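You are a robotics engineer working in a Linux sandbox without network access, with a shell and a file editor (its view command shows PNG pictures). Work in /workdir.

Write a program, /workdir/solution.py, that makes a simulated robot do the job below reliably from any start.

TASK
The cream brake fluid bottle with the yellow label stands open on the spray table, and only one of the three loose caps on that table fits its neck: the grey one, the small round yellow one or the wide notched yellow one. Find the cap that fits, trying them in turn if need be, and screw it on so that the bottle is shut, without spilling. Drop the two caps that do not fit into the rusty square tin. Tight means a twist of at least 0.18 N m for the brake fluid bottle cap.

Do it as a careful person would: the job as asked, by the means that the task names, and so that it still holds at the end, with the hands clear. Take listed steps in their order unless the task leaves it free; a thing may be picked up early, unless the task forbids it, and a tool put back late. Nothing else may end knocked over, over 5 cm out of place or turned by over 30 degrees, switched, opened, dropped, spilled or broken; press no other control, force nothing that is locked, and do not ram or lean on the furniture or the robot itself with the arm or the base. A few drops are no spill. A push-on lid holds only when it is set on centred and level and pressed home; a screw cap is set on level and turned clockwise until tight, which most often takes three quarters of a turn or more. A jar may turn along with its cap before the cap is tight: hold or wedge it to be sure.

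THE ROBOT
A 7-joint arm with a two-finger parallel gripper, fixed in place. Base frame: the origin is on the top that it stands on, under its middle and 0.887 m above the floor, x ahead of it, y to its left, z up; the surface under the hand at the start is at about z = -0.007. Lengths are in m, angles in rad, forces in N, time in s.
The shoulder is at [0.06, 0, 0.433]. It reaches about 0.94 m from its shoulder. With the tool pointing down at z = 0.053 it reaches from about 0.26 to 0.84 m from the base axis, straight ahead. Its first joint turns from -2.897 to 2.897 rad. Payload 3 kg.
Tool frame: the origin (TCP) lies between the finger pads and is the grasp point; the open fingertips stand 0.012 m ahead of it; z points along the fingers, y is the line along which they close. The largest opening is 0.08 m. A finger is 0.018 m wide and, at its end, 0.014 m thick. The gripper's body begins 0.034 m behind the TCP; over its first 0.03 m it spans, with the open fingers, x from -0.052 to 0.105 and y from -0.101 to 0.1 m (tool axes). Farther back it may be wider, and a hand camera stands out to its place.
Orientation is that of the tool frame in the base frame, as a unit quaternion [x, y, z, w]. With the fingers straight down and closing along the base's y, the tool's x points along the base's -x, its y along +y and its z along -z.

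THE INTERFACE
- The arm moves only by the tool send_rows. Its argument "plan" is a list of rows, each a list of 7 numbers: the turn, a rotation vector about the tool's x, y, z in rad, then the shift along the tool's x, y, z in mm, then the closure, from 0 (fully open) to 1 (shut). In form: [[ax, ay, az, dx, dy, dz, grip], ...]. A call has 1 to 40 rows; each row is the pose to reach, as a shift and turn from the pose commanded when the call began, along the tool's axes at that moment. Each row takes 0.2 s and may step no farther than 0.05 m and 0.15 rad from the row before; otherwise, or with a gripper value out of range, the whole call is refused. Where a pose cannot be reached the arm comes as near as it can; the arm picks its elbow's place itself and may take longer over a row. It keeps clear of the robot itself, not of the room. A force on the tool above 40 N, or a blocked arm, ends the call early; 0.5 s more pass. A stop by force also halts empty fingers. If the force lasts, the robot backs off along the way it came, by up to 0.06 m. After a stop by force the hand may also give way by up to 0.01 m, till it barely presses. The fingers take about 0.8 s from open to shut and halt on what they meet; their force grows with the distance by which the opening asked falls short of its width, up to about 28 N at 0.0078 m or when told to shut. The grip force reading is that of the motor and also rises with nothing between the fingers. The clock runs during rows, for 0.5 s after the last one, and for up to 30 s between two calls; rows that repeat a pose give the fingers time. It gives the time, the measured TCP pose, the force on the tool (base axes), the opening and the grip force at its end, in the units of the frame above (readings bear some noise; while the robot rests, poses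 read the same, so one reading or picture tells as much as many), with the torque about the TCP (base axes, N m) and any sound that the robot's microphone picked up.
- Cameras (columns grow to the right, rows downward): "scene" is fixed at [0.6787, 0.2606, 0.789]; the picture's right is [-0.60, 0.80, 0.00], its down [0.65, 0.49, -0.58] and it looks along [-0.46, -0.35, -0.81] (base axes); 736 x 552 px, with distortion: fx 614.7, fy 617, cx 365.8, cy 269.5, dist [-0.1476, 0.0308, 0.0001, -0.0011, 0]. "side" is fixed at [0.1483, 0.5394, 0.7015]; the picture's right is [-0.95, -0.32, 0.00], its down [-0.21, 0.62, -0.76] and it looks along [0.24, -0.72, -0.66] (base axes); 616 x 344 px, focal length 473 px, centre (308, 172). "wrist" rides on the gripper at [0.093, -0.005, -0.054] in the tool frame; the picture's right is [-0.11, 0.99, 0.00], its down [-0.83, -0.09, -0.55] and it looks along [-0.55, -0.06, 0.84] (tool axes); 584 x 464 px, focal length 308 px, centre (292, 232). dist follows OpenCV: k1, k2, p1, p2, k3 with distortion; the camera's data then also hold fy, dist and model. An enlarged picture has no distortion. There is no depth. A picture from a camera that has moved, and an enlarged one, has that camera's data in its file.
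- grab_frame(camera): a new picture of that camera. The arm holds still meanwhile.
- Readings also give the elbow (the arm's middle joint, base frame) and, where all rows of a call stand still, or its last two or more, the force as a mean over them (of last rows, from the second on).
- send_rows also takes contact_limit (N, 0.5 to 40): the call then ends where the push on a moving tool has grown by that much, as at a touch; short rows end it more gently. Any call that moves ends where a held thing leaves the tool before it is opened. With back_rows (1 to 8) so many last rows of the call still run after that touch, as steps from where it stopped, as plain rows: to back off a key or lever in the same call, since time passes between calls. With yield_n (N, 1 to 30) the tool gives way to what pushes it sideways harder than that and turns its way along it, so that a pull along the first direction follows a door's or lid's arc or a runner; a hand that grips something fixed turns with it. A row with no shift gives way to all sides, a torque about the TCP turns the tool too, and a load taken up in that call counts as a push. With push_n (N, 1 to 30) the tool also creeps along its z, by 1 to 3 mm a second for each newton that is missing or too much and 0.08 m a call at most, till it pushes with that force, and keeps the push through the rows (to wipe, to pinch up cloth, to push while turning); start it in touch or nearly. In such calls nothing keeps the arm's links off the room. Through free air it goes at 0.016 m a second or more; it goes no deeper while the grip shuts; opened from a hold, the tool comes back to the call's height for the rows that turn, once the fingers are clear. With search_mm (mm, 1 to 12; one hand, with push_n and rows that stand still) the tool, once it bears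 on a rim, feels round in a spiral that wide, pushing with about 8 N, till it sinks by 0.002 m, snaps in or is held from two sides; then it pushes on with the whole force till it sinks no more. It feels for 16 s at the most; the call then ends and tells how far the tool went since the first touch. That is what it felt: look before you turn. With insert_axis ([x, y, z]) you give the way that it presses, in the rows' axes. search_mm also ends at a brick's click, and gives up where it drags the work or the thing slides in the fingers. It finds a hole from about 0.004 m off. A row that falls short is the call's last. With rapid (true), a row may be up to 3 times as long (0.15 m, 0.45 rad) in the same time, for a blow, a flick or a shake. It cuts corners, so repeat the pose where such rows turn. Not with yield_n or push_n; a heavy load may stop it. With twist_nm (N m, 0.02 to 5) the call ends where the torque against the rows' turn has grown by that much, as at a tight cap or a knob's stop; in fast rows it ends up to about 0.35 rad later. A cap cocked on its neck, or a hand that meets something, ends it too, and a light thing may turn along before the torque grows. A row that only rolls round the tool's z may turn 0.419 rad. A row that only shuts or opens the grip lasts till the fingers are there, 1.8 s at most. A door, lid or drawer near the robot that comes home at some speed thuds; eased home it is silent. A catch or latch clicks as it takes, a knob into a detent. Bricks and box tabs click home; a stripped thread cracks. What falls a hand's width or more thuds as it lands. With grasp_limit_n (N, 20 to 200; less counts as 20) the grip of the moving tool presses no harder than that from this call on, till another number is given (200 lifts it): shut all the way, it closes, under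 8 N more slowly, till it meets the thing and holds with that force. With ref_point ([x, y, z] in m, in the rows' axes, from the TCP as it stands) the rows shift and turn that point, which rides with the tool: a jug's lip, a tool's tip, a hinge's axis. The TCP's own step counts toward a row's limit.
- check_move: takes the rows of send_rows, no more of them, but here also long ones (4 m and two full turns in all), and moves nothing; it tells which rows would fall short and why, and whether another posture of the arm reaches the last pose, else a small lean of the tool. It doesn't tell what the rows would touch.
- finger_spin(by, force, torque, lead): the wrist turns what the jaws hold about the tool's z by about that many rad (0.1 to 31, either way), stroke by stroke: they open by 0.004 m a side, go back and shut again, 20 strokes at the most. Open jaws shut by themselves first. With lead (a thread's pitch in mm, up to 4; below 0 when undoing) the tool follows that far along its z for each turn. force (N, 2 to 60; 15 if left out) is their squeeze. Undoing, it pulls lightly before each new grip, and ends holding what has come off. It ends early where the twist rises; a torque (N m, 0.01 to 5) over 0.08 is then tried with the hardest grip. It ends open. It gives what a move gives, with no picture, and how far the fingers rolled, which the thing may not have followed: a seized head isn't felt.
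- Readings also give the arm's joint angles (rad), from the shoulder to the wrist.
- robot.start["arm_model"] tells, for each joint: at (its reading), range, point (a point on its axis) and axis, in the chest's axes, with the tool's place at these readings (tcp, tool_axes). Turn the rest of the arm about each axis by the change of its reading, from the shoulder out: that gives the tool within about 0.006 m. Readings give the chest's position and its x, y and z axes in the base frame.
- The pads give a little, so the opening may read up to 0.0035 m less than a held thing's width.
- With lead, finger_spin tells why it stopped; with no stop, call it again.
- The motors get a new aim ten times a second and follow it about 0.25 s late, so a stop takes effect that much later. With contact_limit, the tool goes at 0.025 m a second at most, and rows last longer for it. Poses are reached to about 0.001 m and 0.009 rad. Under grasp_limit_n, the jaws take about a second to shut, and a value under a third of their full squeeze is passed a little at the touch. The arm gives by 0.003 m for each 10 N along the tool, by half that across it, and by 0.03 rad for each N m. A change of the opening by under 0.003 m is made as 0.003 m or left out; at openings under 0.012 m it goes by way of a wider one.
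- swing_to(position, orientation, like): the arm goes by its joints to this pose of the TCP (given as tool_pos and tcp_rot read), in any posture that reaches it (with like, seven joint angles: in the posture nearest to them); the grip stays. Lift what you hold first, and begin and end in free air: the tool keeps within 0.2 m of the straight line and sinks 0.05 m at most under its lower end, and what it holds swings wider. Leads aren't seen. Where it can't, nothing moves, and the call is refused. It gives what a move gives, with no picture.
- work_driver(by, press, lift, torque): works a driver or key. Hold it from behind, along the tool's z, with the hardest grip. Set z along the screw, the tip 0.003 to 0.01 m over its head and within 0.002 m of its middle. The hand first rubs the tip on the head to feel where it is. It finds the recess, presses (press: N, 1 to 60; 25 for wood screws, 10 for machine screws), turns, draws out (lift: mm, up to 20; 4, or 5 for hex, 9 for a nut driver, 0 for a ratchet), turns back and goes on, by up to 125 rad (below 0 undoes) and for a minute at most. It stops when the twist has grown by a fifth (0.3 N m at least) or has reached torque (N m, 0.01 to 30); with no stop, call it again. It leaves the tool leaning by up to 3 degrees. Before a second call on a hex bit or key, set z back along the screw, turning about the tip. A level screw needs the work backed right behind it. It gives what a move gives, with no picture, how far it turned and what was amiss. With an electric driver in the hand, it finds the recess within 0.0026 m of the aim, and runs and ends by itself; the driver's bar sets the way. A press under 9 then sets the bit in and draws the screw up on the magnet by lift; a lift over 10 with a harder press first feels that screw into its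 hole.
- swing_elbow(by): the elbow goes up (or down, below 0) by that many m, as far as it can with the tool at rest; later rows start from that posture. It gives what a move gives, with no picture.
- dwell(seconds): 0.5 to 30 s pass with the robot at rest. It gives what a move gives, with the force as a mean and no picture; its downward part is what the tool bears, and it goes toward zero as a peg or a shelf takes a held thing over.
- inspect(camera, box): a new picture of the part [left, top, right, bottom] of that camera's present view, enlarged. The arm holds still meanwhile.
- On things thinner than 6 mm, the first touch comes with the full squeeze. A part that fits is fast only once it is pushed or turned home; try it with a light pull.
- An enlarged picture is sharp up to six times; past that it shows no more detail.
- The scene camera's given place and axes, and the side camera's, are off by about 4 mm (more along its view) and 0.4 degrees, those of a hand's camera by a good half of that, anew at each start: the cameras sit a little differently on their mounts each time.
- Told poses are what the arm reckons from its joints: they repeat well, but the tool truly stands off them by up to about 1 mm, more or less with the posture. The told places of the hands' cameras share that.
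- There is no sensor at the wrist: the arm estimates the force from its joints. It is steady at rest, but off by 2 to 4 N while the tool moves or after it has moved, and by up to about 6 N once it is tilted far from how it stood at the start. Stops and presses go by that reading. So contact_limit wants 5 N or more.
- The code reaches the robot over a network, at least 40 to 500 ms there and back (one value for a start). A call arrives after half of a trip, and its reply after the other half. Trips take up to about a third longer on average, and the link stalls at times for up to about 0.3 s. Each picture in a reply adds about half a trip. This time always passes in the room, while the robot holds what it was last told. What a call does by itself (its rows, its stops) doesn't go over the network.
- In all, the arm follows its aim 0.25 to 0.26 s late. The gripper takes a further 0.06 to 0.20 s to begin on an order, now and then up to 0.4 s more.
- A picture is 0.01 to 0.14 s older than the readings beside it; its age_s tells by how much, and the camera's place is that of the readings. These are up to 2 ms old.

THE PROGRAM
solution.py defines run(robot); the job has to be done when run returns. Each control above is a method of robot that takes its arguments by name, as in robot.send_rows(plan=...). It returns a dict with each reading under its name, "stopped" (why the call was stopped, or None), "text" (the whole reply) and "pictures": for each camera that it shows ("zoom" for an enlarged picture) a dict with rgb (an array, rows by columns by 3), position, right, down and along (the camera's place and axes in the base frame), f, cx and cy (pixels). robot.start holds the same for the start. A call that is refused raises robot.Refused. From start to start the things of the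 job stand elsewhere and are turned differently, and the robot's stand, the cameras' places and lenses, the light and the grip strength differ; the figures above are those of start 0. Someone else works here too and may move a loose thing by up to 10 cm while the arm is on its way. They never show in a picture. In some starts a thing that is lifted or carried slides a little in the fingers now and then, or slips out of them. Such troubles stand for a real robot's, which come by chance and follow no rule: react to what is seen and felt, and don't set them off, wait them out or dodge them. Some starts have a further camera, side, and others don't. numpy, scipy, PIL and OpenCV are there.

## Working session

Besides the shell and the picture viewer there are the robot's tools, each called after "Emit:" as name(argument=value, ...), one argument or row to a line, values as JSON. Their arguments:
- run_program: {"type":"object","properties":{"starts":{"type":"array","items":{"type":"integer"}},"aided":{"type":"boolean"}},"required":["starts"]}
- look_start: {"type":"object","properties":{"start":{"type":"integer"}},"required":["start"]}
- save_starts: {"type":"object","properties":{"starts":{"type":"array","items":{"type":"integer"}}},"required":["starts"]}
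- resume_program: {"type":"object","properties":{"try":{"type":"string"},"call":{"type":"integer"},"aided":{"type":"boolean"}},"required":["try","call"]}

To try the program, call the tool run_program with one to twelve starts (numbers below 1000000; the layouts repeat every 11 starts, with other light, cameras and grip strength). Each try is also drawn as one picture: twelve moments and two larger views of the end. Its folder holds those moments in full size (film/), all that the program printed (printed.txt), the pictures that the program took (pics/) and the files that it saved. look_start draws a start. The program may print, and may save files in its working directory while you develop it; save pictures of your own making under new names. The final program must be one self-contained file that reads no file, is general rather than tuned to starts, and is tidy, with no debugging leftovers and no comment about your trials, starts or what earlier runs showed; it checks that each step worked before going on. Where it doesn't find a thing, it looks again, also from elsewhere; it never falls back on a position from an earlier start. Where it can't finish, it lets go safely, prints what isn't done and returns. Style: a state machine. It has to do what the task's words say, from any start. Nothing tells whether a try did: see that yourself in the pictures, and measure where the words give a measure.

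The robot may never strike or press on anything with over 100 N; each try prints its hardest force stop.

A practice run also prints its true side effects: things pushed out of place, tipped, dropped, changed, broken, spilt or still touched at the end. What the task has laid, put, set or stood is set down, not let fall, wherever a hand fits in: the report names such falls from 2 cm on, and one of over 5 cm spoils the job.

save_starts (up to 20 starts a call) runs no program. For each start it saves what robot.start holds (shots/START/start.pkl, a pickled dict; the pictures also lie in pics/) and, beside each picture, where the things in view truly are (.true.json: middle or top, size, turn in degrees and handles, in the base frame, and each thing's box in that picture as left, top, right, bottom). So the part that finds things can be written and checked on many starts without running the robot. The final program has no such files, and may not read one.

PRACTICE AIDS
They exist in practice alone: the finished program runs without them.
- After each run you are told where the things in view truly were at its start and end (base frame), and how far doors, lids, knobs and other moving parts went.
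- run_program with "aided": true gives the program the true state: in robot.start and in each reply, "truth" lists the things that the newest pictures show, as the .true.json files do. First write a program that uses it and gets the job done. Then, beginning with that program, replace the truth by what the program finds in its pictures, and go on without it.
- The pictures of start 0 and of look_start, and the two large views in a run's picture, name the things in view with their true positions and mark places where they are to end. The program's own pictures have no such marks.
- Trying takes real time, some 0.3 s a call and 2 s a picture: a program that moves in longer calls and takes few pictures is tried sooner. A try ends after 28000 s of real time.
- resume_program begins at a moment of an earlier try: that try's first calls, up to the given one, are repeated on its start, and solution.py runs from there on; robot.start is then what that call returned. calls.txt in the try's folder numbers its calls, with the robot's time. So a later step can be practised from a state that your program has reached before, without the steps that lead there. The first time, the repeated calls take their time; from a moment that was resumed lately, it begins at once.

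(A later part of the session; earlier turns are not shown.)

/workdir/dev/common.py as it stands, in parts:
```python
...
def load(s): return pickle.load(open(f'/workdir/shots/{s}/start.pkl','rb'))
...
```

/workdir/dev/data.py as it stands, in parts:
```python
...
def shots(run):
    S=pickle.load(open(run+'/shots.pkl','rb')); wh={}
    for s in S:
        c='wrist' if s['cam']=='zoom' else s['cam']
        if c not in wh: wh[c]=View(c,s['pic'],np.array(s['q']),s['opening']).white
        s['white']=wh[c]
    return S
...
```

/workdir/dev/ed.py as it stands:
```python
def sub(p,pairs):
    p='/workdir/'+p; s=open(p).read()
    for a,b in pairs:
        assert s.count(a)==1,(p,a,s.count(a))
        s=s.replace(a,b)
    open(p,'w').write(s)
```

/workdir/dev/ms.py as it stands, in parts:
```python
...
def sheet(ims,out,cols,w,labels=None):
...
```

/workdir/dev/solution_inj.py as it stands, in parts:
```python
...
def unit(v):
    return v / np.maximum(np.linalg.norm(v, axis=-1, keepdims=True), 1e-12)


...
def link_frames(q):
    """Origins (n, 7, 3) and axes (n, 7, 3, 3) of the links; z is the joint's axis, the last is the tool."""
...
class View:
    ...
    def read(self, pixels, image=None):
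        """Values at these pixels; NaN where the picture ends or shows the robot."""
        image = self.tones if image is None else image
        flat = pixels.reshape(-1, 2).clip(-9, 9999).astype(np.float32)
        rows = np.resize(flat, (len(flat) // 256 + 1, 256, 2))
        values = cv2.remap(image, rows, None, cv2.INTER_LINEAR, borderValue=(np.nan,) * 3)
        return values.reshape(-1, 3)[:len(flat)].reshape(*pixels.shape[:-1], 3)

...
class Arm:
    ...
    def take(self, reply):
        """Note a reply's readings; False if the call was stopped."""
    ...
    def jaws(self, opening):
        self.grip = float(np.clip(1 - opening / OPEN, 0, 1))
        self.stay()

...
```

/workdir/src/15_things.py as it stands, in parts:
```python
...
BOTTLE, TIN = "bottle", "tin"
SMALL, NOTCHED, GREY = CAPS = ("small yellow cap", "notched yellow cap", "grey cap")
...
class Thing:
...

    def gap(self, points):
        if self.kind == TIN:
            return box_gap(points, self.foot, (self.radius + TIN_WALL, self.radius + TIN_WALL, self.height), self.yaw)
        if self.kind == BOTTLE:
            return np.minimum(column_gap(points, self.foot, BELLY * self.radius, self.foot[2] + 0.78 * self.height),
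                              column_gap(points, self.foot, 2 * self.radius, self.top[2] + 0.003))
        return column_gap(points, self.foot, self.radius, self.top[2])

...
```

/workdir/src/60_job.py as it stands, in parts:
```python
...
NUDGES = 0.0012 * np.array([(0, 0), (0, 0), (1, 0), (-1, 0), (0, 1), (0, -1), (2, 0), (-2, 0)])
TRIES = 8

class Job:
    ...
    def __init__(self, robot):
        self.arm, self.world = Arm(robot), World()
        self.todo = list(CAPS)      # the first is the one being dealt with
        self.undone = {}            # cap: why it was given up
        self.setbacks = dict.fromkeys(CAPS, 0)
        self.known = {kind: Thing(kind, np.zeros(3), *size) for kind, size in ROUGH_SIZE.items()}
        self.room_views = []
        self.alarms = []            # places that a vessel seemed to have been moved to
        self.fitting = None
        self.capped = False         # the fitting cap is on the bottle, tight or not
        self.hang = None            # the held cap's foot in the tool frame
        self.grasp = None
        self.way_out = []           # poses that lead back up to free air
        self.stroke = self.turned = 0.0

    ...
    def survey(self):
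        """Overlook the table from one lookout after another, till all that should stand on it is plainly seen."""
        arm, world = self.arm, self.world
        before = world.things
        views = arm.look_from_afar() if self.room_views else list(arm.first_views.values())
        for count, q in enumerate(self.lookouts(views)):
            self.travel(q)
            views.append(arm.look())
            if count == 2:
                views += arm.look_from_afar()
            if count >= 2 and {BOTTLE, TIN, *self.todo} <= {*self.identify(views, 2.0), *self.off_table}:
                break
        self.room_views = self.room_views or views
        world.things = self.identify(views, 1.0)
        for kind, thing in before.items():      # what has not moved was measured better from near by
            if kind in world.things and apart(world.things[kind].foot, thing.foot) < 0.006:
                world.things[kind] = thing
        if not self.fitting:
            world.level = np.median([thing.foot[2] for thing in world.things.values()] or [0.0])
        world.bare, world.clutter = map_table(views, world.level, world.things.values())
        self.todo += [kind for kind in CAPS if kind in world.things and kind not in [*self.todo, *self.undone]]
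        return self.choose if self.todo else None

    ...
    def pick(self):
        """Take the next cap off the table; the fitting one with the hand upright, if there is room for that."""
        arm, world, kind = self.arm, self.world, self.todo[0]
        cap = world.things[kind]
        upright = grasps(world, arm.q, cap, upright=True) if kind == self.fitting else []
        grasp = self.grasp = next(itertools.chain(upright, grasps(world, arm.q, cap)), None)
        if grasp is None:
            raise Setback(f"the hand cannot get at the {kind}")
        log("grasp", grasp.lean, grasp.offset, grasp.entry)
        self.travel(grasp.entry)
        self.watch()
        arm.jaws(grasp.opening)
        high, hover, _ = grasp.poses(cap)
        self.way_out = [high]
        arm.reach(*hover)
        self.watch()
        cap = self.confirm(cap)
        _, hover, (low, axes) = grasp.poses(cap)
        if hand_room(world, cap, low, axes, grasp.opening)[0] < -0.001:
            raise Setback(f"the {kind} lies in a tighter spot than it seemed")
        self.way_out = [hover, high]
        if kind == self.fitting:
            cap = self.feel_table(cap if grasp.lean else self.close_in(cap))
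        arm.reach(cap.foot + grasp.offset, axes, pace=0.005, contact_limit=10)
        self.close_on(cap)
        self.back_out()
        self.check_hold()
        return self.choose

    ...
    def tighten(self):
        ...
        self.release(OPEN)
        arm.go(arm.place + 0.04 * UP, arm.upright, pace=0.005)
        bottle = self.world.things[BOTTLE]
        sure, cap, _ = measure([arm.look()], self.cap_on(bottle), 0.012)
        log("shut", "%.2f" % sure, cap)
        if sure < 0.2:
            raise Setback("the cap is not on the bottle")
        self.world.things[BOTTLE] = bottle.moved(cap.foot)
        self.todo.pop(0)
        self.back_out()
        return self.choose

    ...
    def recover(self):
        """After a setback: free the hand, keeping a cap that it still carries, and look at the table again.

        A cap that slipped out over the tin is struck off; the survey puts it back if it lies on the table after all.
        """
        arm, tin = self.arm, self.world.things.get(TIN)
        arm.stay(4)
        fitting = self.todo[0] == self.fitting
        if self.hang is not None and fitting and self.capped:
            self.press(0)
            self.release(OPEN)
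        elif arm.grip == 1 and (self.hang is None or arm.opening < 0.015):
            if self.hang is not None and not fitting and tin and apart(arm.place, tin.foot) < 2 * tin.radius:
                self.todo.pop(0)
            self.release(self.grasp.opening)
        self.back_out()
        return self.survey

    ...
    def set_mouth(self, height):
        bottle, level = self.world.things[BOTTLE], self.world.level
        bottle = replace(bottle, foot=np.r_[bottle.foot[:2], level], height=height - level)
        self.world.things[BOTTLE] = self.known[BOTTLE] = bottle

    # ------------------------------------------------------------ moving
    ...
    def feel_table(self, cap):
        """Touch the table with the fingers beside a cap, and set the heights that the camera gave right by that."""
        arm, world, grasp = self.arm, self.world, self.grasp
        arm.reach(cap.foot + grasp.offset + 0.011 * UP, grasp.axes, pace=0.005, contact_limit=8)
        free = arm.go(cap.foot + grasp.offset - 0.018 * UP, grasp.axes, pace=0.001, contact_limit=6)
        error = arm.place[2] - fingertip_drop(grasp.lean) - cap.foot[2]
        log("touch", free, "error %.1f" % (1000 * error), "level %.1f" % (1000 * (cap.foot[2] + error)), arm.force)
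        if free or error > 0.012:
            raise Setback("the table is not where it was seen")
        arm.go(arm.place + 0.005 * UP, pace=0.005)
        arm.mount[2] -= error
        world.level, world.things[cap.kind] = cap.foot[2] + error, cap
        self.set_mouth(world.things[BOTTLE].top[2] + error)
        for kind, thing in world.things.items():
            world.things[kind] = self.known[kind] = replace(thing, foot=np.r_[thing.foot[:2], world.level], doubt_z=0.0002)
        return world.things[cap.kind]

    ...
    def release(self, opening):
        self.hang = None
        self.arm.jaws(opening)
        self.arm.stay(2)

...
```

```bash
cd /workdir; python3 - <<'E'
import sys; sys.path.insert(0,'dev')
from ed import sub
sub('src/60_job.py',[("TRIES = 8","TRIES = 12"),
("""        cap = world.things[kind]
        upright =""","""        cap = world.things[kind].standing_at(world.level)
        upright ="""),
("""        self.fitting = None
""","""        self.sunk = set()           # caps that slipped by the tin: in it, unless a survey shows them on the table
        self.fitting = None
"""),
("""        self.todo += [kind for kind in CAPS if kind in world.things and kind not in [*self.todo, *self.undone]]
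""","""        self.todo = [kind for kind in self.todo if kind in world.things or kind not in self.sunk]
        self.todo += [kind for kind in CAPS if kind in world.things and kind not in [*self.todo, *self.undone]]
        self.sunk.clear()
"""),
("""and look at the table again.

        A cap that slipped out over the tin is struck off; the survey puts it back if it lies on the table after all.
        \"\"\"""","""and look at the table again.\"\"\""""),
("""                self.todo.pop(0)
            self.release(self.grasp.opening)""","""                self.sunk.add(self.todo[0])
            self.release(self.grasp.opening)"""),
("""        bottle = replace(bottle, foot=np.r_[bottle.foot[:2], level], height=height - level)
        self.world.things[BOTTLE] = self.known[BOTTLE] = bottle
""","""        self.world.things[BOTTLE] = self.known[BOTTLE] = replace(bottle.standing_at(level), height=height - level)
"""),
("replace(thing, foot=np.r_[thing.foot[:2], world.level], doubt_z=0.0002)","replace(thing.standing_at(world.level), doubt_z=0.0002)"),
])
sub('src/15_things.py',[("""    def gap(self, points):""","""    def standing_at(self, level):
        return replace(self, foot=np.r_[self.foot[:2], level])

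    def gap(self, points):""")])
E
cat > dev/inj2.py <<'E'

def HOOK(job,spy):
    arm=job.arm; rng=np.random.default_rng(int(1e4*spy.start['tool_pos'][2])); f=arm.swing; left={NOTCHED:5,GREY:3}
    def swing(goal):
        k=job.todo[0] if job.todo else None
        if job.hang is None or not left.get(k) or not spy.tag.startswith('drop'): return f(goal)
        qs=np.linspace(arm.q,goal,100); P=link_frames(qs)[0][:,6]; tin=job.world.things[TIN]
        g=tin.gap(P*(1,1,0)+(tin.foot[2]+0.01)*UP); ok=np.where(g>0.0)[0]; ok=ok[ok<98]
        if not len(ok): return f(goal)
        i=rng.choice(ok); left[k]-=1
        d=unit(P[i+1]-P[i])*rng.uniform(0.01,0.045)
        j=np.argmin(np.linalg.norm(P-(P[i]-3*d),axis=1))
        f(qs[j]); s=d@arm.axes*1000; n=max(1,int(round(np.linalg.norm(P[i]-P[j])/np.linalg.norm(d))))
        log('INJECT',k,'gap %.0f'%(1000*g[i]),'speed %.2f'%(5*np.linalg.norm(d)),n)
        arm.take(spy.send_rows(plan=[[0,0,0,*(s*m).tolist(),1 if m<n else 0.2] for m in range(1,n+2)]))
        arm.jaws(0); return False
    arm.swing=swing
E
./build dev/inj2.py
```

```text
1414 solution.py
```

Emit:
run_program(
  starts=[43,44,52,53,54,55,56,57,58,59,60,61],
  aided=true,
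)

```text
start 43: the program ran to its end; ended at 820 s after 458 calls; force stops 0; side effects: none; picture: runs/036_start43/film.png
truly, at the start (base frame, m): brake fluid bottle middle [0.485, 0.016, 0.068], turned 45.0 degrees; reservoir cap middle [0.243, -0.121, 0.002], turned -82.0 degrees; rusty brush tin middle [0.428, 0.182, 0.058], turned -38.0 degrees; oil filler cap middle [0.36, 0.063, 0.005], turned 13.0 degrees; waxing sponge middle [0.488, -0.217, 0.013]
truly, at the end (base frame, m): brake fluid bottle middle [0.483, 0.017, 0.068], turned 27.0 degrees; reservoir cap middle [0.431, 0.181, 0.004], turned -63.0 degrees; rusty brush tin middle [0.428, 0.182, 0.058], turned -38.0 degrees; oil filler cap middle [0.461, 0.073, 0.005], turned -60.0 degrees
truly, parts that move: spray table right drawer slides from 0 (shut) to 336 (open) mm: 0 at the start, 0 to 0 on the way, 0 at the end
setback: the cap slipped out of the fingers
setback: stopped in row 3: the held thing left the tool; the commanded pose is now the measured one
setback: the notched yellow cap is not where it was
setback: the cap slipped out of the fingers
setback: the cap slipped out of the fingers
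setback: the cap slipped out of the fingers
setback: the cap slipped out of the fingers

start 44: the program ran to its end; ended at 859 s after 491 calls; force stops 4, the hardest at 46 N; side effects: none; picture: runs/036_start44/film.png
truly, at the start (base frame, m): brake fluid bottle middle [0.391, -0.054, 0.066], turned 56.0 degrees; reservoir cap middle [0.279, -0.032, 0.0], turned 11.0 degrees; rusty brush tin middle [0.492, 0.033, 0.056], turned 50.0 degrees; oil filler cap middle [0.421, 0.113, 0.003], turned 17.0 degrees; primer foam pad middle [0.302, -0.345, 0.011]; waxing sponge middle [0.446, -0.206, 0.011]; brake fluid bottle cap middle [0.261, -0.124, 0.0], turned 10.0 degrees
truly, at the end (base frame, m): brake fluid bottle middle [0.394, -0.051, 0.066], turned 31.0 degrees; reservoir cap middle [0.49, 0.032, 0.002], turned 5.0 degrees; rusty brush tin middle [0.491, 0.033, 0.056], turned 50.0 degrees; oil filler cap middle [0.549, 0.116, 0.019], turned -43.0 degrees
truly, parts that move: infrared lamp timer turns from 0 (shut) to 270 (open) degrees: -0 at the start, -0 to -0 on the way, -0 at the end
setback: the cap slipped out of the fingers
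setback: the cap slipped out of the fingers
setback: the cap slipped out of the fingers
setback: the cap slipped out of the fingers
setback: the cap slipped out of the fingers
setback: the cap slipped out of the fingers
setback: the cap slipped out of the fingers

start 52: the program did not end by itself; ended at 498 s after 323 calls; force stops 2, the hardest at 55 N; side effects: none; picture: runs/036_start52/film.png
truly, at the start (base frame, m): brake fluid bottle middle [0.093, 0.317, 0.066], turned 137.0 degrees; reservoir cap middle [0.16, 0.038, 0.001], turned 10.0 degrees; rusty brush tin middle [0.263, 0.346, 0.056], turned 99.0 degrees; oil filler cap middle [0.156, 0.49, 0.004], turned 64.0 degrees; waxing sponge middle [0.437, 0.197, 0.011]; primer foam pad middle [0.42, -0.002, 0.011]
truly, at the end (base frame, m): brake fluid bottle middle [0.091, 0.314, 0.066], turned 64.0 degrees; reservoir cap middle [0.16, 0.038, 0.001], turned 10.0 degrees; rusty brush tin middle [0.263, 0.346, 0.056], turned 99.0 degrees; oil filler cap middle [0.167, 0.452, 0.004], turned 64.0 degrees; primer foam pad middle [0.42, -0.002, 0.011]
setback: the cap had to be set down
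setback: the cap slipped out of the fingers

start 53: the program ran to its end; ended at 1363 s after 467 calls; force stops 0; side effects: none; picture: runs/036_start53/film.png
truly, at the start (base frame, m): brake fluid bottle middle [0.551, 0.059, 0.071], turned 148.0 degrees; reservoir cap middle [0.272, -0.065, 0.006], turned -89.0 degrees; rusty brush tin middle [0.391, 0.161, 0.061], turned 64.0 degrees; oil filler cap middle [0.268, 0.051, 0.009], turned -61.0 degrees; sanding block middle [0.704, 0.051, 0.014], turned -175.0 degrees; waxing sponge middle [0.503, -0.159, 0.016]
truly, at the end (base frame, m): brake fluid bottle middle [0.551, 0.06, 0.071], turned 137.0 degrees; reservoir cap middle [0.486, 0.077, 0.006], turned -119.0 degrees; rusty brush tin middle [0.391, 0.161, 0.061], turned 64.0 degrees; oil filler cap middle [0.391, 0.124, 0.011], turned -36.0 degrees; brake fluid bottle cap middle [0.551, 0.06, 0.141], turned -169.0 degrees
truly, parts that move: infrared lamp head turns from 0 (shut) to 65 (open) degrees: 65 at the start, 65 to 65 on the way, 65 at the end; curing oven door turns from 0 (shut) to 105 (open) degrees: 0 at the start, 0 to 0 on the way, 0 at the end
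setback: the cap slipped out of the fingers
setback: the cap slipped out of the fingers
setback: the cap slipped out of the fingers
setback: the hand cannot get at the grey cap
setback: the hand cannot get at the grey cap
setback: the hand cannot get at the grey cap
setback: the hand cannot get at the grey cap
setback: the hand cannot get at the grey cap
setback: the hand cannot get at the grey cap
setback: the hand cannot get at the grey cap
setback: the hand cannot get at the grey cap
setback: the hand cannot get at the grey cap
Not done: the grey cap is not in the tin (the hand cannot get at the grey cap).

start 54: the program ran to its end; ended at 2036 s after 686 calls; force stops 0; side effects: none; picture: runs/036_start54/film.png
truly, at the start (base frame, m): brake fluid bottle middle [0.485, 0.016, 0.068], turned 45.0 degrees; reservoir cap middle [0.243, -0.121, 0.002], turned -82.0 degrees; rusty brush tin middle [0.428, 0.182, 0.058], turned -38.0 degrees; oil filler cap middle [0.36, 0.063, 0.005], turned 13.0 degrees; waxing sponge middle [0.488, -0.217, 0.013]; primer foam pad middle [0.338, -0.351, 0.013]; brake fluid bottle cap middle [0.242, -0.203, 0.002], turned -20.0 degrees
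truly, at the end (base frame, m): brake fluid bottle middle [0.483, 0.016, 0.068], turned 37.0 degrees; rusty brush tin middle [0.427, 0.182, 0.058], turned -39.0 degrees; oil filler cap middle [0.656, 0.327, 0.014], turned -77.0 degrees
truly, parts that move: spray table right drawer slides from 0 (shut) to 336 (open) mm: 0 at the start, 0 to 0 on the way, 0 at the end; infrared lamp timer turns from 0 (shut) to 270 (open) degrees: -0 at the start, -0 to -0 on the way, -0 at the end; spray table left drawer slides from 0 (shut) to 336 (open) mm: 0 at the start, 0 to 0 on the way, 0 at the end; curing oven door turns from 0 (shut) to 105 (open) degrees: 0 at the start, 0 to 0 on the way, 0 at the end
setback: the cap slipped out of the fingers
setback: the cap slipped out of the fingers
setback: the cap slipped out of the fingers
setback: the bottle has been moved
setback: the cap slipped out of the fingers
setback: stopped in row 13: the force on the tool changed by as much as was asked; the commanded pose now lies on the row's line, as far along as the tool got
setback: stopped in row 13: the force on the tool changed by as much as was asked; the commanded pose now lies on the row's line, as far along as the tool got
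setback: stopped in row 13: the force on the tool changed by as much as was asked; the commanded pose now lies on the row's line, as far along as the tool got
setback: stopped in row 12: the force on the tool changed by as much as was asked; the commanded pose now lies on the row's line, as far along as the tool got
setback: stopped in row 13: the force on the tool changed by as much as was asked; the commanded pose now lies on the row's line, as far along as the tool got
setback: stopped in row 13: the force on the tool changed by as much as was asked; the commanded pose now lies on the row's line, as far along as the tool got
setback: stopped in row 12: the force on the tool changed by as much as was asked; the commanded pose now lies on the row's line, as far along as the tool got
setback: the cap slipped out of the fingers
setback: the cap slipped out of the fingers
Not done: the notched yellow cap is not in the tin (stopped in row 12: the force on the tool changed by as much as was asked; the commanded pose now lies on the row's line, as far along as the tool got).

start 55: the program ran to its end; ended at 2110 s after 540 calls; force stops 1, the hardest at 46 N; side effects: none; picture: runs/036_start55/film.png
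truly, at the start (base frame, m): brake fluid bottle middle [0.391, -0.054, 0.066], turned 56.0 degrees; reservoir cap middle [0.279, -0.032, 0.0], turned 11.0 degrees; rusty brush tin middle [0.492, 0.033, 0.056], turned 50.0 degrees; oil filler cap middle [0.421, 0.113, 0.003], turned 17.0 degrees; waxing sponge middle [0.446, -0.206, 0.011]; brake fluid bottle cap middle [0.261, -0.124, 0.0], turned 10.0 degrees; primer foam pad middle [0.302, -0.345, 0.011]
truly, at the end (base frame, m): 
truly, parts that move: curing oven door turns from 0 (shut) to 105 (open) degrees: 0 at the start, 0 to 0 on the way, 0 at the end; spray table right drawer slides from 0 (shut) to 336 (open) mm: 0 at the start, 0 to 0 on the way, 0 at the end
setback: the cap slipped out of the fingers
setback: the notched yellow cap is not to be seen
setback: the notched yellow cap is not to be seen
setback: the notched yellow cap is not to be seen
setback: the notched yellow cap is not to be seen
setback: the notched yellow cap is not to be seen
setback: the notched yellow cap is not to be seen
setback: the notched yellow cap is not to be seen
setback: the notched yellow cap is not to be seen
setback: the notched yellow cap is not to be seen
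setback: the notched yellow cap is not to be seen
setback: the notched yellow cap is not to be seen
setback: the cap slipped out of the fingers
setback: the cap slipped out of the fingers
setback: the cap slipped out of the fingers
Not done: the notched yellow cap is not in the tin (the notched yellow cap is not to be seen).

start 56: the program did not end by itself; ended at 371 s after 229 calls; force stops 0; side effects: none; picture: runs/036_start56/film.png
truly, at the start (base frame, m): brake fluid bottle middle [0.42, 0.241, 0.07], turned -95.0 degrees; reservoir cap middle [0.332, 0.285, 0.005], turned 123.0 degrees; rusty brush tin middle [0.027, 0.31, 0.06], turned -42.0 degrees; oil filler cap middle [0.25, 0.209, 0.008], turned 154.0 degrees; waxing sponge middle [0.182, 0.476, 0.015]; sanding block middle [-0.046, 0.524, 0.013], turned 33.0 degrees
truly, at the end (base frame, m): brake fluid bottle middle [0.418, 0.241, 0.07], turned -112.0 degrees; reservoir cap middle [0.332, 0.285, 0.005], turned 123.0 degrees; rusty brush tin middle [0.027, 0.31, 0.06], turned -42.0 degrees; oil filler cap middle [0.25, 0.305, 0.008], turned 153.0 degrees; sanding block middle [-0.046, 0.524, 0.013], turned 33.0 degrees
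setback: the cap slipped out of the fingers
setback: the tin is not to be seen

start 57: the program ran to its end; ended at 1471 s after 602 calls; force stops 0; side effects: none; picture: runs/036_start57/film.png
truly, at the start (base frame, m): brake fluid bottle middle [0.19, -0.23, 0.072], turned 47.0 degrees; reservoir cap middle [0.022, -0.218, 0.007], turned -91.0 degrees; rusty brush tin middle [0.439, -0.324, 0.062], turned -35.0 degrees; oil filler cap middle [0.369, -0.043, 0.01], turned -11.0 degrees
truly, at the end (base frame, m): brake fluid bottle middle [0.19, -0.23, 0.072], turned 34.0 degrees; reservoir cap middle [0.129, -0.476, 0.041], turned -68.0 degrees; rusty brush tin middle [0.44, -0.325, 0.062], turned -35.0 degrees; oil filler cap middle [0.445, -0.334, 0.012], turned 72.0 degrees; brake fluid bottle cap middle [0.19, -0.23, 0.142], turned 164.0 degrees
truly, parts that move: spray table right drawer slides from 0 (shut) to 336 (open) mm: 0 at the start, 0 to 0 on the way, 0 at the end; spray table left drawer slides from 0 (shut) to 336 (open) mm: 0 at the start, 0 to 0 on the way, 0 at the end; infrared lamp timer turns from 0 (shut) to 270 (open) degrees: -0 at the start, -0 to -0 on the way, -0 at the end
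setback: the cap slipped out of the fingers
setback: the cap slipped out of the fingers
setback: the cap slipped out of the fingers
setback: the cap slipped out of the fingers
setback: the cap slipped out of the fingers
setback: the cap slipped out of the fingers
setback: the grey cap is not to be seen
setback: the grey cap is not to be seen
setback: the grey cap is not to be seen
setback: the grey cap is not to be seen
setback: the grey cap is not to be seen
setback: the grey cap is not to be seen
setback: the grey cap is not to be seen
setback: the grey cap is not to be seen
setback: the grey cap is not to be seen
setback: the grey cap is not to be seen
setback: the grey cap is not to be seen
Not done: the grey cap is not in the tin (the grey cap is not to be seen).

start 58: the program ran to its end; ended at 1362 s after 592 calls; force stops 0; side effects: none; picture: runs/036_start58/film.png
truly, at the start (base frame, m): brake fluid bottle middle [0.343, 0.085, 0.07], turned 113.0 degrees; reservoir cap middle [0.186, -0.022, 0.005], turned -45.0 degrees; rusty brush tin middle [0.18, 0.338, 0.06], turned -144.0 degrees; oil filler cap middle [0.323, 0.195, 0.008], turned -99.0 degrees; waxing sponge middle [0.5, 0.149, 0.015]; sanding block middle [0.497, 0.392, 0.013], turned -42.0 degrees; primer foam pad middle [0.483, -0.05, 0.015]
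truly, at the end (base frame, m): brake fluid bottle middle [0.341, 0.086, 0.07], turned 102.0 degrees; reservoir cap middle [0.153, 0.335, 0.007], turned 28.0 degrees; rusty brush tin middle [0.18, 0.337, 0.06], turned -144.0 degrees; oil filler cap middle [0.205, 0.355, 0.01], turned -53.0 degrees; brake fluid bottle cap middle [0.341, 0.086, 0.14], turned 133.0 degrees; waxing sponge middle [0.5, 0.149, 0.015]; primer foam pad middle [0.483, -0.05, 0.015]
truly, parts that move: spray table right drawer slides from 0 (shut) to 336 (open) mm: 0 at the start, 0 to 0 on the way, 0 at the end
setback: the cap slipped out of the fingers
setback: stopped in row 3: the held thing left the tool; the commanded pose is now the measured one
setback: the cap slipped out of the fingers
setback: the cap slipped out of the fingers
setback: the cap slipped out of the fingers
setback: the cap slipped out of the fingers
setback: stopped in row 3: the held thing left the tool; the commanded pose is now the measured one
setback: the cap slipped out of the fingers
setback: the cap slipped out of the fingers
setback: the cap slipped out of the fingers

start 59: the program ran to its end; ended at 1345 s after 586 calls; force stops 0; side effects: none; picture: runs/036_start59/film.png
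truly, at the start (base frame, m): brake fluid bottle middle [0.375, 0.271, 0.067], turned 128.0 degrees; reservoir cap middle [0.156, 0.187, 0.001], turned -45.0 degrees; rusty brush tin middle [0.212, 0.526, 0.057], turned -140.0 degrees; oil filler cap middle [0.229, 0.321, 0.004], turned 116.0 degrees; primer foam pad middle [0.485, 0.002, 0.012]; waxing sponge middle [0.489, 0.202, 0.012]; brake fluid bottle cap middle [0.302, 0.158, 0.001], turned 56.0 degrees
truly, at the end (base frame, m): brake fluid bottle middle [0.372, 0.268, 0.067], turned 113.0 degrees; reservoir cap middle [0.212, 0.529, 0.003], turned 57.0 degrees; rusty brush tin middle [0.209, 0.528, 0.057], turned -140.0 degrees; oil filler cap middle [0.213, 0.489, 0.015], turned 57.0 degrees; primer foam pad middle [0.485, 0.002, 0.012]
truly, parts that move: spray table right drawer slides from 0 (shut) to 336 (open) mm: 0 at the start, 0 to 0 on the way, 0 at the end; curing oven door turns from 0 (shut) to 105 (open) degrees: 0 at the start, 0 to 0 on the way, 0 at the end; infrared lamp timer turns from 0 (shut) to 270 (open) degrees: -0 at the start, -0 to -0 on the way, -0 at the end
setback: the cap slipped out of the fingers
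setback: the cap slipped out of the fingers
setback: stopped in row 4: the held thing left the tool; the commanded pose is now the measured one
setback: the cap slipped out of the fingers
setback: the cap slipped out of the fingers
setback: the cap slipped out of the fingers
setback: the cap slipped out of the fingers
setback: the cap slipped out of the fingers
setback: stopped in row 3: the held thing left the tool; the commanded pose is now the measured one
setback: the cap slipped out of the fingers

start 60: the program ran to its end; ended at 792 s after 465 calls; force stops 0; side effects: none; picture: runs/036_start60/film.png
truly, at the start (base frame, m): brake fluid bottle middle [0.485, -0.046, 0.064], turned 164.0 degrees; reservoir cap middle [0.334, -0.009, -0.002], turned 19.0 degrees; rusty brush tin middle [0.352, 0.131, 0.054], turned -31.0 degrees; oil filler cap middle [0.485, 0.251, 0.001], turned -169.0 degrees
truly, at the end (base frame, m): 
truly, parts that move: infrared lamp timer turns from 0 (shut) to 270 (open) degrees: -0 at the start, -0 to -0 on the way, -0 at the end
setback: the cap slipped out of the fingers
setback: the cap slipped out of the fingers
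setback: the notched yellow cap lies in a tighter spot than it seemed
setback: the cap slipped out of the fingers
setback: the cap slipped out of the fingers
setback: the cap slipped out of the fingers
setback: the cap slipped out of the fingers

start 61: the program ran to its end; ended at 2089 s after 614 calls; force stops 2, the hardest at 52 N; side effects: none; picture: runs/036_start61/film.png
truly, at the start (base frame, m): brake fluid bottle middle [0.34, -0.146, 0.066], turned 61.0 degrees; reservoir cap middle [0.208, -0.197, 0.0], turned -12.0 degrees; rusty brush tin middle [0.539, 0.003, 0.056], turned 124.0 degrees; oil filler cap middle [0.359, 0.069, 0.003], turned 67.0 degrees; brake fluid bottle cap middle [0.324, -0.253, 0.0], turned -18.0 degrees; primer foam pad middle [0.34, -0.337, 0.011]; waxing sponge middle [0.487, -0.201, 0.011]
truly, at the end (base frame, m): brake fluid bottle middle [0.338, -0.146, 0.066], turned 40.0 degrees; reservoir cap middle [0.554, -0.026, 0.002], turned 94.0 degrees; rusty brush tin middle [0.539, 0.002, 0.056], turned 124.0 degrees; oil filler cap middle [0.792, 0.166, 0.003], turned -23.0 degrees
truly, parts that move: spray table right drawer slides from 0 (shut) to 336 (open) mm: 0 at the start, 0 to 0 on the way, 0 at the end; infrared lamp head turns from 0 (shut) to 65 (open) degrees: 65 at the start, 65 to 65 on the way, 65 at the end; curing oven door turns from 0 (shut) to 105 (open) degrees: 0 at the start, 0 to 0 on the way, 0 at the end
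setback: the notched yellow cap is not where it was
setback: the cap slipped out of the fingers
setback: the notched yellow cap lies in a tighter spot than it seemed
setback: the cap slipped out of the fingers
setback: the notched yellow cap is not to be seen
setback: the notched yellow cap is not to be seen
setback: the notched yellow cap is not to be seen
setback: the notched yellow cap is not to be seen
setback: the notched yellow cap is not to be seen
setback: the notched yellow cap is not to be seen
setback: the notched yellow cap is not to be seen
setback: the notched yellow cap is not to be seen
setback: the cap slipped out of the fingers
setback: the cap slipped out of the fingers
setback: the cap slipped out of the fingers
Not done: the notched yellow cap is not in the tin (the notched yellow cap is not to be seen).
```

```bash
cd /workdir; for s in 52 56; do echo "=== $s"; ls runs/036_start$s; cat runs/036_start$s/printed.txt; tail -3 runs/036_start$s/calls.txt; dev/lg 036_start$s | tail -22 | cut -c1-160; done; dev/lg 036_start52 | grep -E "inhand|peck|twists|call|shut" | cut -c1-200; free -m
```

```text
=== 52
calls.txt
film
film.png
force.txt
log.txt
pics
printed.txt
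solution.py
setback: the cap had to be set down
setback: the cap slipped out of the fingers
321 494.1 s swing_to
322 496.8 s swing_to
323 497.4 s grab_frame
283    MOVED brake fluid bottle [0.101, 0.307, 0.07] [0.091, 0.314, 0.066] 0 at tighten small yellow cap
284 shut 1.00 <small [ 90.8 313.4 129.9  16.9  13.3   0. ]>
285 == pick notched yellow cap t=442
285 grasp 0.0 [0.     0.     0.0145] [ 1.5663  0.2581 -0.1758  2.4048  0.096   0.4843  0.0021]
289 watch tin 0.17 126.3
289 watch bottle 0.46 9.0
294 watch tin 0.18 5.8
294 watch bottle 0.46 9.1
295 confirm 0.90 <notch [156.1 489.9  -5.8  23.6  19.5   0. ]>
297 closed 0.0512 [-0.1733 -0.447  14.796 ]
300 == drop notched yellow cap t=460
301 INJECT notched yellow cap gap 56 speed 0.11 2
302    MOVED oil filler cap [0.154, 0.489, 0.204] [0.167, 0.452, 0.004] 1 at drop notched yellow cap
304 == note notched yellow cap the cap slipped out of the fingers t=465
304 == recover notched yellow cap t=465
307 == survey notched yellow cap t=469
320 found 2.0 7 tin 2.92 <tin [262.7 346.2  -5.8  60.  124.3   9. ]>
320 found 2.0 7 bottle 4.45 <bottl [ 91.4 314.6  -5.8  11.3 144.6  -0. ]>
320 found 2.0 7 notched yellow cap 5.16 <notch [169.3 453.   -5.8  23.4  19.3  -0. ]>
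320 found 2.0 7 grey cap 1.32 <grey  [160.5  37.4  -5.8  25.2  13.7  -0. ]>
323 found 2.0 8 tin 3.38 <tin [262.6 345.9  -5.8  60.1 123.9   8.9]>
323 found 2.0 8 bottle 5.46 <bottl [ 91.2 314.4  -5.8  11.3 144.6  -0. ]>
=== 56
calls.txt
film
film.png
force.txt
log.txt
pics
printed.txt
solution.py
setback: the cap slipped out of the fingers
setback: the tin is not to be seen
227 353.6 s grab_frame
228 370.5 s swing_to
229 370.6 s grab_frame
213 found 1.0 8 tin 0.75 <tin [ 24.9 311.4  -1.6  60.2 123.   47. ]>
213 found 1.0 8 bottle 6.06 <bottl [419.1 242.3  -1.6  11.4 143.9  -0. ]>
213 found 1.0 8 notched yellow cap 5.15 <notch [250.4 306.7  -1.6  23.5  18.8  -0. ]>
213 found 1.0 8 grey cap 2.94 <grey  [332.8 285.9  -1.6  24.8  13.    0. ]>
213 == note notched yellow cap the tin is not to be seen t=296
213 == recover notched yellow cap t=296
214 == survey notched yellow cap t=320
225 found 2.0 7 tin 1.08 <tin [ 25.2 308.   -1.6  60.5 124.4  47.4]>
225 found 2.0 7 bottle 5.09 <bottl [418.6 242.7  -1.6  11.4 143.9  -0. ]>
225 found 2.0 7 notched yellow cap 3.30 <notch [250.2 307.4  -1.6  23.3  19.1  -0. ]>
225 found 2.0 7 grey cap 2.14 <grey  [332.8 286.5  -1.6  24.6  13.1   0. ]>
227 found 2.0 8 tin 1.47 <tin [ 24.6 310.9  -1.6  60.8 124.   47.6]>
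227 found 2.0 8 bottle 6.11 <bottl [418.4 242.7  -1.6  11.4 143.9  -0. ]>
227 found 2.0 8 notched yellow cap 4.37 <notch [250.1 307.6  -1.6  23.7  19.   -0. ]>
227 found 2.0 8 grey cap 3.10 <grey  [332.6 286.3  -1.6  24.8  13.1   0. ]>
229 found 2.0 9 tin 1.80 <tin [ 26.5 311.1  -1.6  60.2 126.   47.7]>
229 found 2.0 9 bottle 7.19 <bottl [418.4 242.4  -1.6  11.4 143.9  -0. ]>
229 found 2.0 9 notched yellow cap 5.09 <notch [250.2 307.   -1.6  23.5  19.   -0. ]>
229 found 2.0 9 grey cap 4.02 <grey  [332.5 286.1  -1.6  24.6  12.9  -0. ]>
229 found 1.0 9 tin 1.80 <tin [ 26.5 311.1  -1.6  60.2 126.   47.7]>
229 found 1.0 9 bottle 7.19 <bottl [418.4 242.4  -1.6  11.4 143.9  -0. ]>
229 found 1.0 9 notched yellow cap 5.09 <notch [250.2 307.   -1.6  23.5  19.   -0. ]>
56    call 56 send_rows ["stopped in row 10 (touch)"] [0.2815, 0.0067, 0.006]
73 inhand 0.00 [-0.0614 -0.     14.8008] [ 0.0386  0.001  15.1008]
80    call 80 send_rows ["stopped in row 13 (touch)"] [-0.0697, 0.3544, 0.0088]
119    call 119 send_rows ["stopped in row 19 (touch)"] [-0.0702, 0.355, 0.0062]
134 inhand 0.35 [-0.0966  0.     14.8996] [-0.1807 -0.094  14.8983]
137    call 137 send_rows ["stopped in row 15 (touch)"] [0.0938, 0.3171, 0.1472]
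139 inhand 0.38 [-0.0966  0.     14.8983] [-0.0093 -0.0408 14.5031]
139 peck 1.00 <bottl [ 93.5 317.4  -5.8  11.3 144.6  -0. ]> [0. 0. 0.] at [0.2235 0.2142 6.0645]
212    call 212 send_rows ['stopped in row 4: the force on the tool passed its limit at 45 N'] [0.0926, 0.3164, 0.1436]
218    call 218 send_rows ['stopped in row 4: the force on the tool passed its limit at 55 N'] [0.0928, 0.3163, 0.1434]
275 twists [0.08 0.17 0.18 0.22 0.1  0.19 0.27 0.19 0.21] idle 0.195 0.051
284 shut 1.00 <small [ 90.8 313.4 129.9  16.9  13.3   0. ]>
               total        used        free      shared  buff/cache   available
Mem:            3984         357        3522          13         341        3627
Swap:              0           0           0
```

```bash
cd /workdir; cat > dev/tw.py <<'E'
import glob,re,os,sys,numpy as np,ast
sys.path.insert(0,'dev'); from ang import ang
for r in sys.argv[1:]:
    L=[l for l in open(r+'/log.txt') if ' twists ' in l]
    if not L: continue
    n=int(L[-1].split()[0]); F={}
    for l in open(r+'/force.txt'):
        F[int(l.split()[0])]=[ast.literal_eval(x) for x in re.findall(r'\[[^\]]*\]',l)]
    z=[F[k][0][2] for k in sorted(F) if k<=n and F[k][1][2]>25]
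    txt=open(r+'/log.txt').read(); m=re.findall(r'twists \[([^\]]*)\] idle (\S+) (\S+)',txt)[-1]; t=np.array(m[0].split(),float)
    a=ang(r) if os.path.exists(r+'/shots.pkl') else ''
    print(r[5:],'L%d'%(int(r.split('start')[1])%11),'n=%d last %.2f idle %s sink %.1f'%(5*len(t),t[-4:].mean(),m[1],1000*(z[0]-min(z))),(a or '')[:38])
E
python3 dev/tw.py runs/03[1-6]_*
```

```text
Traceback (most recent call last):
  File "/workdir/dev/tw.py", line 7, in <module>
    for l in open(r+'/force.txt'):
             ~~~~^^^^^^^^^^^^^^^^
FileNotFoundError: [Errno 2] No such file or directory: 'runs/031_start0/force.txt'
```

```bash
cd /workdir; python3 dev/tw.py runs/03[3-6]_*; ls runs/036_start52/pics | sed -n '/^28/p'; df -h /workdir | tail -1
```

```text
033_start22 L0 n=20 last 0.26 idle -0.051 sink 6.0 turn 265  bottle turned 24 shift 2.2  
033_start27 L5 n=25 last 0.24 idle 0.038 sink 2.0 turn 265  bottle turned 13 shift 3.2  
033_start28 L6 n=25 last 0.22 idle -0.116 sink 4.9 turn 268  bottle turned 24 shift 5.1  
033_start29 L7 n=40 last 0.24 idle 0.005 sink 0.7 turn 265  bottle turned 38 shift 2.2  
033_start30 L8 n=20 last 0.23 idle -0.071 sink 1.5 turn 268  bottle turned 18 shift 2.0  
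033_start32 L10 n=35 last 0.26 idle 0.012 sink 0.7 turn 270  bottle turned 25 shift 2.0  
033_start33 L0 n=30 last 0.24 idle -0.128 sink 1.5 turn 270  bottle turned 14 shift 1.0  
033_start34 L1 n=25 last 0.22 idle 0.022 sink 3.3 turn 264  bottle turned 16 shift 3.0  
033_start35 L2 n=30 last 0.25 idle -0.075 sink 1.2 turn 266  bottle turned 17 shift 2.2  
033_start36 L3 n=35 last 0.24 idle 0.006 sink 2.1 turn 265  bottle turned 26 shift 1.4  
033_start37 L4 n=25 last 0.26 idle -0.112 sink 0.8 turn 270  bottle turned 6 shift 3.2  c
033_start49 L5 n=20 last 0.23 idle -0.123 sink 0.7 turn 268  bottle turned 8 shift 2.0  c
034_start38 L5 n=20 last 0.35 idle 0.122 sink 1.4 turn 264  bottle turned 9 shift 1.0  c
034_start39 L6 n=20 last 0.35 idle -0.170 sink 2.0 turn 263  bottle turned 8 shift 2.2  c
034_start40 L7 n=25 last 0.24 idle 0.073 sink 5.8 turn 265  bottle turned 19 shift 1.4  
034_start42 L9 n=30 last 0.21 idle -0.052 sink 3.1 turn 270  bottle turned 21 shift 4.0  
034_start45 L1 n=35 last 0.24 idle 0.003 sink 0.4 turn 266  bottle turned 29 shift 3.0  
034_start47 L3 n=25 last 0.27 idle -0.063 sink 3.5 turn 265  bottle turned 11 shift 3.2  
034_start48 L4 n=30 last 0.23 idle -0.053 sink 0.8 turn 266  bottle turned 21 shift 4.5  
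034_start50 L6 n=130 last 0.23 idle -0.054 sink 3.0 turn 265  bottle turned 35 shift 2.0  
034_start51 L7 n=25 last 0.24 idle 0.042 sink 0.7 turn 267  bottle turned 13 shift 3.6  
/dev/vda        252G   11G   71G  13% /Traceback (most recent call last):
  File "/workdir/dev/tw.py", line 4, in <module>
    L=[l for l in open(r+'/log.txt') if ' twists ' in l]
                  ~~~~^^^^^^^^^^^^^^
FileNotFoundError: [Errno 2] No such file or directory: 'runs/035_start42/log.txt'
```

```bash
cd /workdir; python3 dev/tw.py runs/036_*; cat dev/ms.py; ls runs/036_start52/pics | tail -42 | head -8
```

```text
036_start43 L10 n=25 last 0.22 idle 0.052 sink 2.2 turn 263  bottle turned 18 shift 2.2  
036_start44 L0 n=20 last 0.22 idle 0.052 sink 1.7 turn 269  bottle turned 25 shift 3.2  
036_start52 L8 n=45 last 0.21 idle 0.195 sink 8.8 
036_start53 L9 n=25 last 0.24 idle 0.222 sink 1.8 turn 270  bottle turned 11 shift 1.4  
036_start54 L10 n=20 last 0.22 idle -0.043 sink 1.9 turn 267  bottle turned 8 shift 3.0  c
036_start55 L0 n=25 last 0.27 idle 0.018 sink 1.8 turn 266  bottle turned 21 shift 1.0  
036_start56 L1 n=25 last 0.22 idle 0.044 sink 0.6 
036_start57 L2 n=25 last 0.21 idle -0.002 sink 2.3 turn 269  bottle turned 13 shift 1.0  
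036_start58 L3 n=25 last 0.23 idle -0.036 sink 2.1 turn 264  bottle turned 11 shift 2.2  
036_start59 L4 n=25 last 0.23 idle -0.170 sink 1.0 turn 267  bottle turned 15 shift 2.8  
036_start60 L5 n=30 last 0.24 idle -0.048 sink 0.9 turn 265  bottle turned 22 shift 2.2  
036_start61 L6 n=20 last 0.23 idle -0.131 sink 2.3 turn 262  bottle turned 20 shift 2.2  
import sys,cv2,numpy as np,pickle,re
def sheet(ims,out,cols,w,labels=None):
    L=[]
    for i,im in enumerate(ims):
        h=int(w*0.795); s=min(w/im.shape[1],h/im.shape[0]); im=cv2.resize(im,None,fx=s,fy=s,interpolation=cv2.INTER_AREA if s<1 else cv2.INTER_CUBIC)
        c=np.zeros((h,w,3),np.uint8); c[:im.shape[0],:im.shape[1]]=im[:h,:w]
        if labels: cv2.putText(c,labels[i],(3,14),0,0.5,(0,255,0),1)
        L.append(c)
    while len(L)%cols: L.append(np.zeros_like(L[0]))
    cv2.imwrite(out,np.vstack([np.hstack(L[i:i+cols]) for i in range(0,len(L),cols)]))
if __name__=='__main__':
    pat,cam,cols,w=sys.argv[1],sys.argv[2],int(sys.argv[3]),int(sys.argv[4]); ims=[];lab=[]
    for r in sys.argv[5:]:
        for i,s in enumerate(pickle.load(open(r+'/shots.pkl','rb'))):
            if re.match(pat,s['tag']) and re.match(cam,s['cam']): ims.append(s['pic']['rgb'][...,::-1].copy()); lab.append(f"{r.split('/')[-1]} {i} {s['tag']}")
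    sheet(ims,'/workdir/dev/o.png',cols,w,lab)
146_side.json
146_side.png
147_wrist.json
147_wrist.png
149_zoom.json
149_zoom.png
150_zoom.json
150_zoom.png
```

```bash
cd /workdir/dev; cat > tin1.py <<'E'
import pickle,glob,sys,numpy as np
from ms import sheet
ims=[];lab=[]
for r in sys.argv[1:]:
    S=pickle.load(open('../runs/'+r+'/shots.pkl','rb'))
    s=[s for s in S if s['tag'].startswith('drop') and s['cam']=='wrist'][-1]
    ims.append(s['pic']['rgb'][...,::-1].copy()); lab.append(r+' '+s['tag'])
sheet(ims,'o.png',4,330,lab)
E
python3 tin1.py 034_start42 034_start45 033_start34 033_start32 033_start35 033_start28 034_start48 034_start50; ls ../runs/036_start56/pics | grep wrist.png | head -20 | tr '\n' ' '
```

```text
000_wrist.png 005_wrist.png 008_wrist.png 010_wrist.png 016_wrist.png 019_wrist.png 037_wrist.png 042_wrist.png 045_wrist.png 064_wrist.png 067_wrist.png 202_wrist.png 205_wrist.png 210_wrist.png 213_wrist.png 231_wrist.png 233_wrist.png 236_wrist.png 242_wrist.png 248_wrist.png 
```

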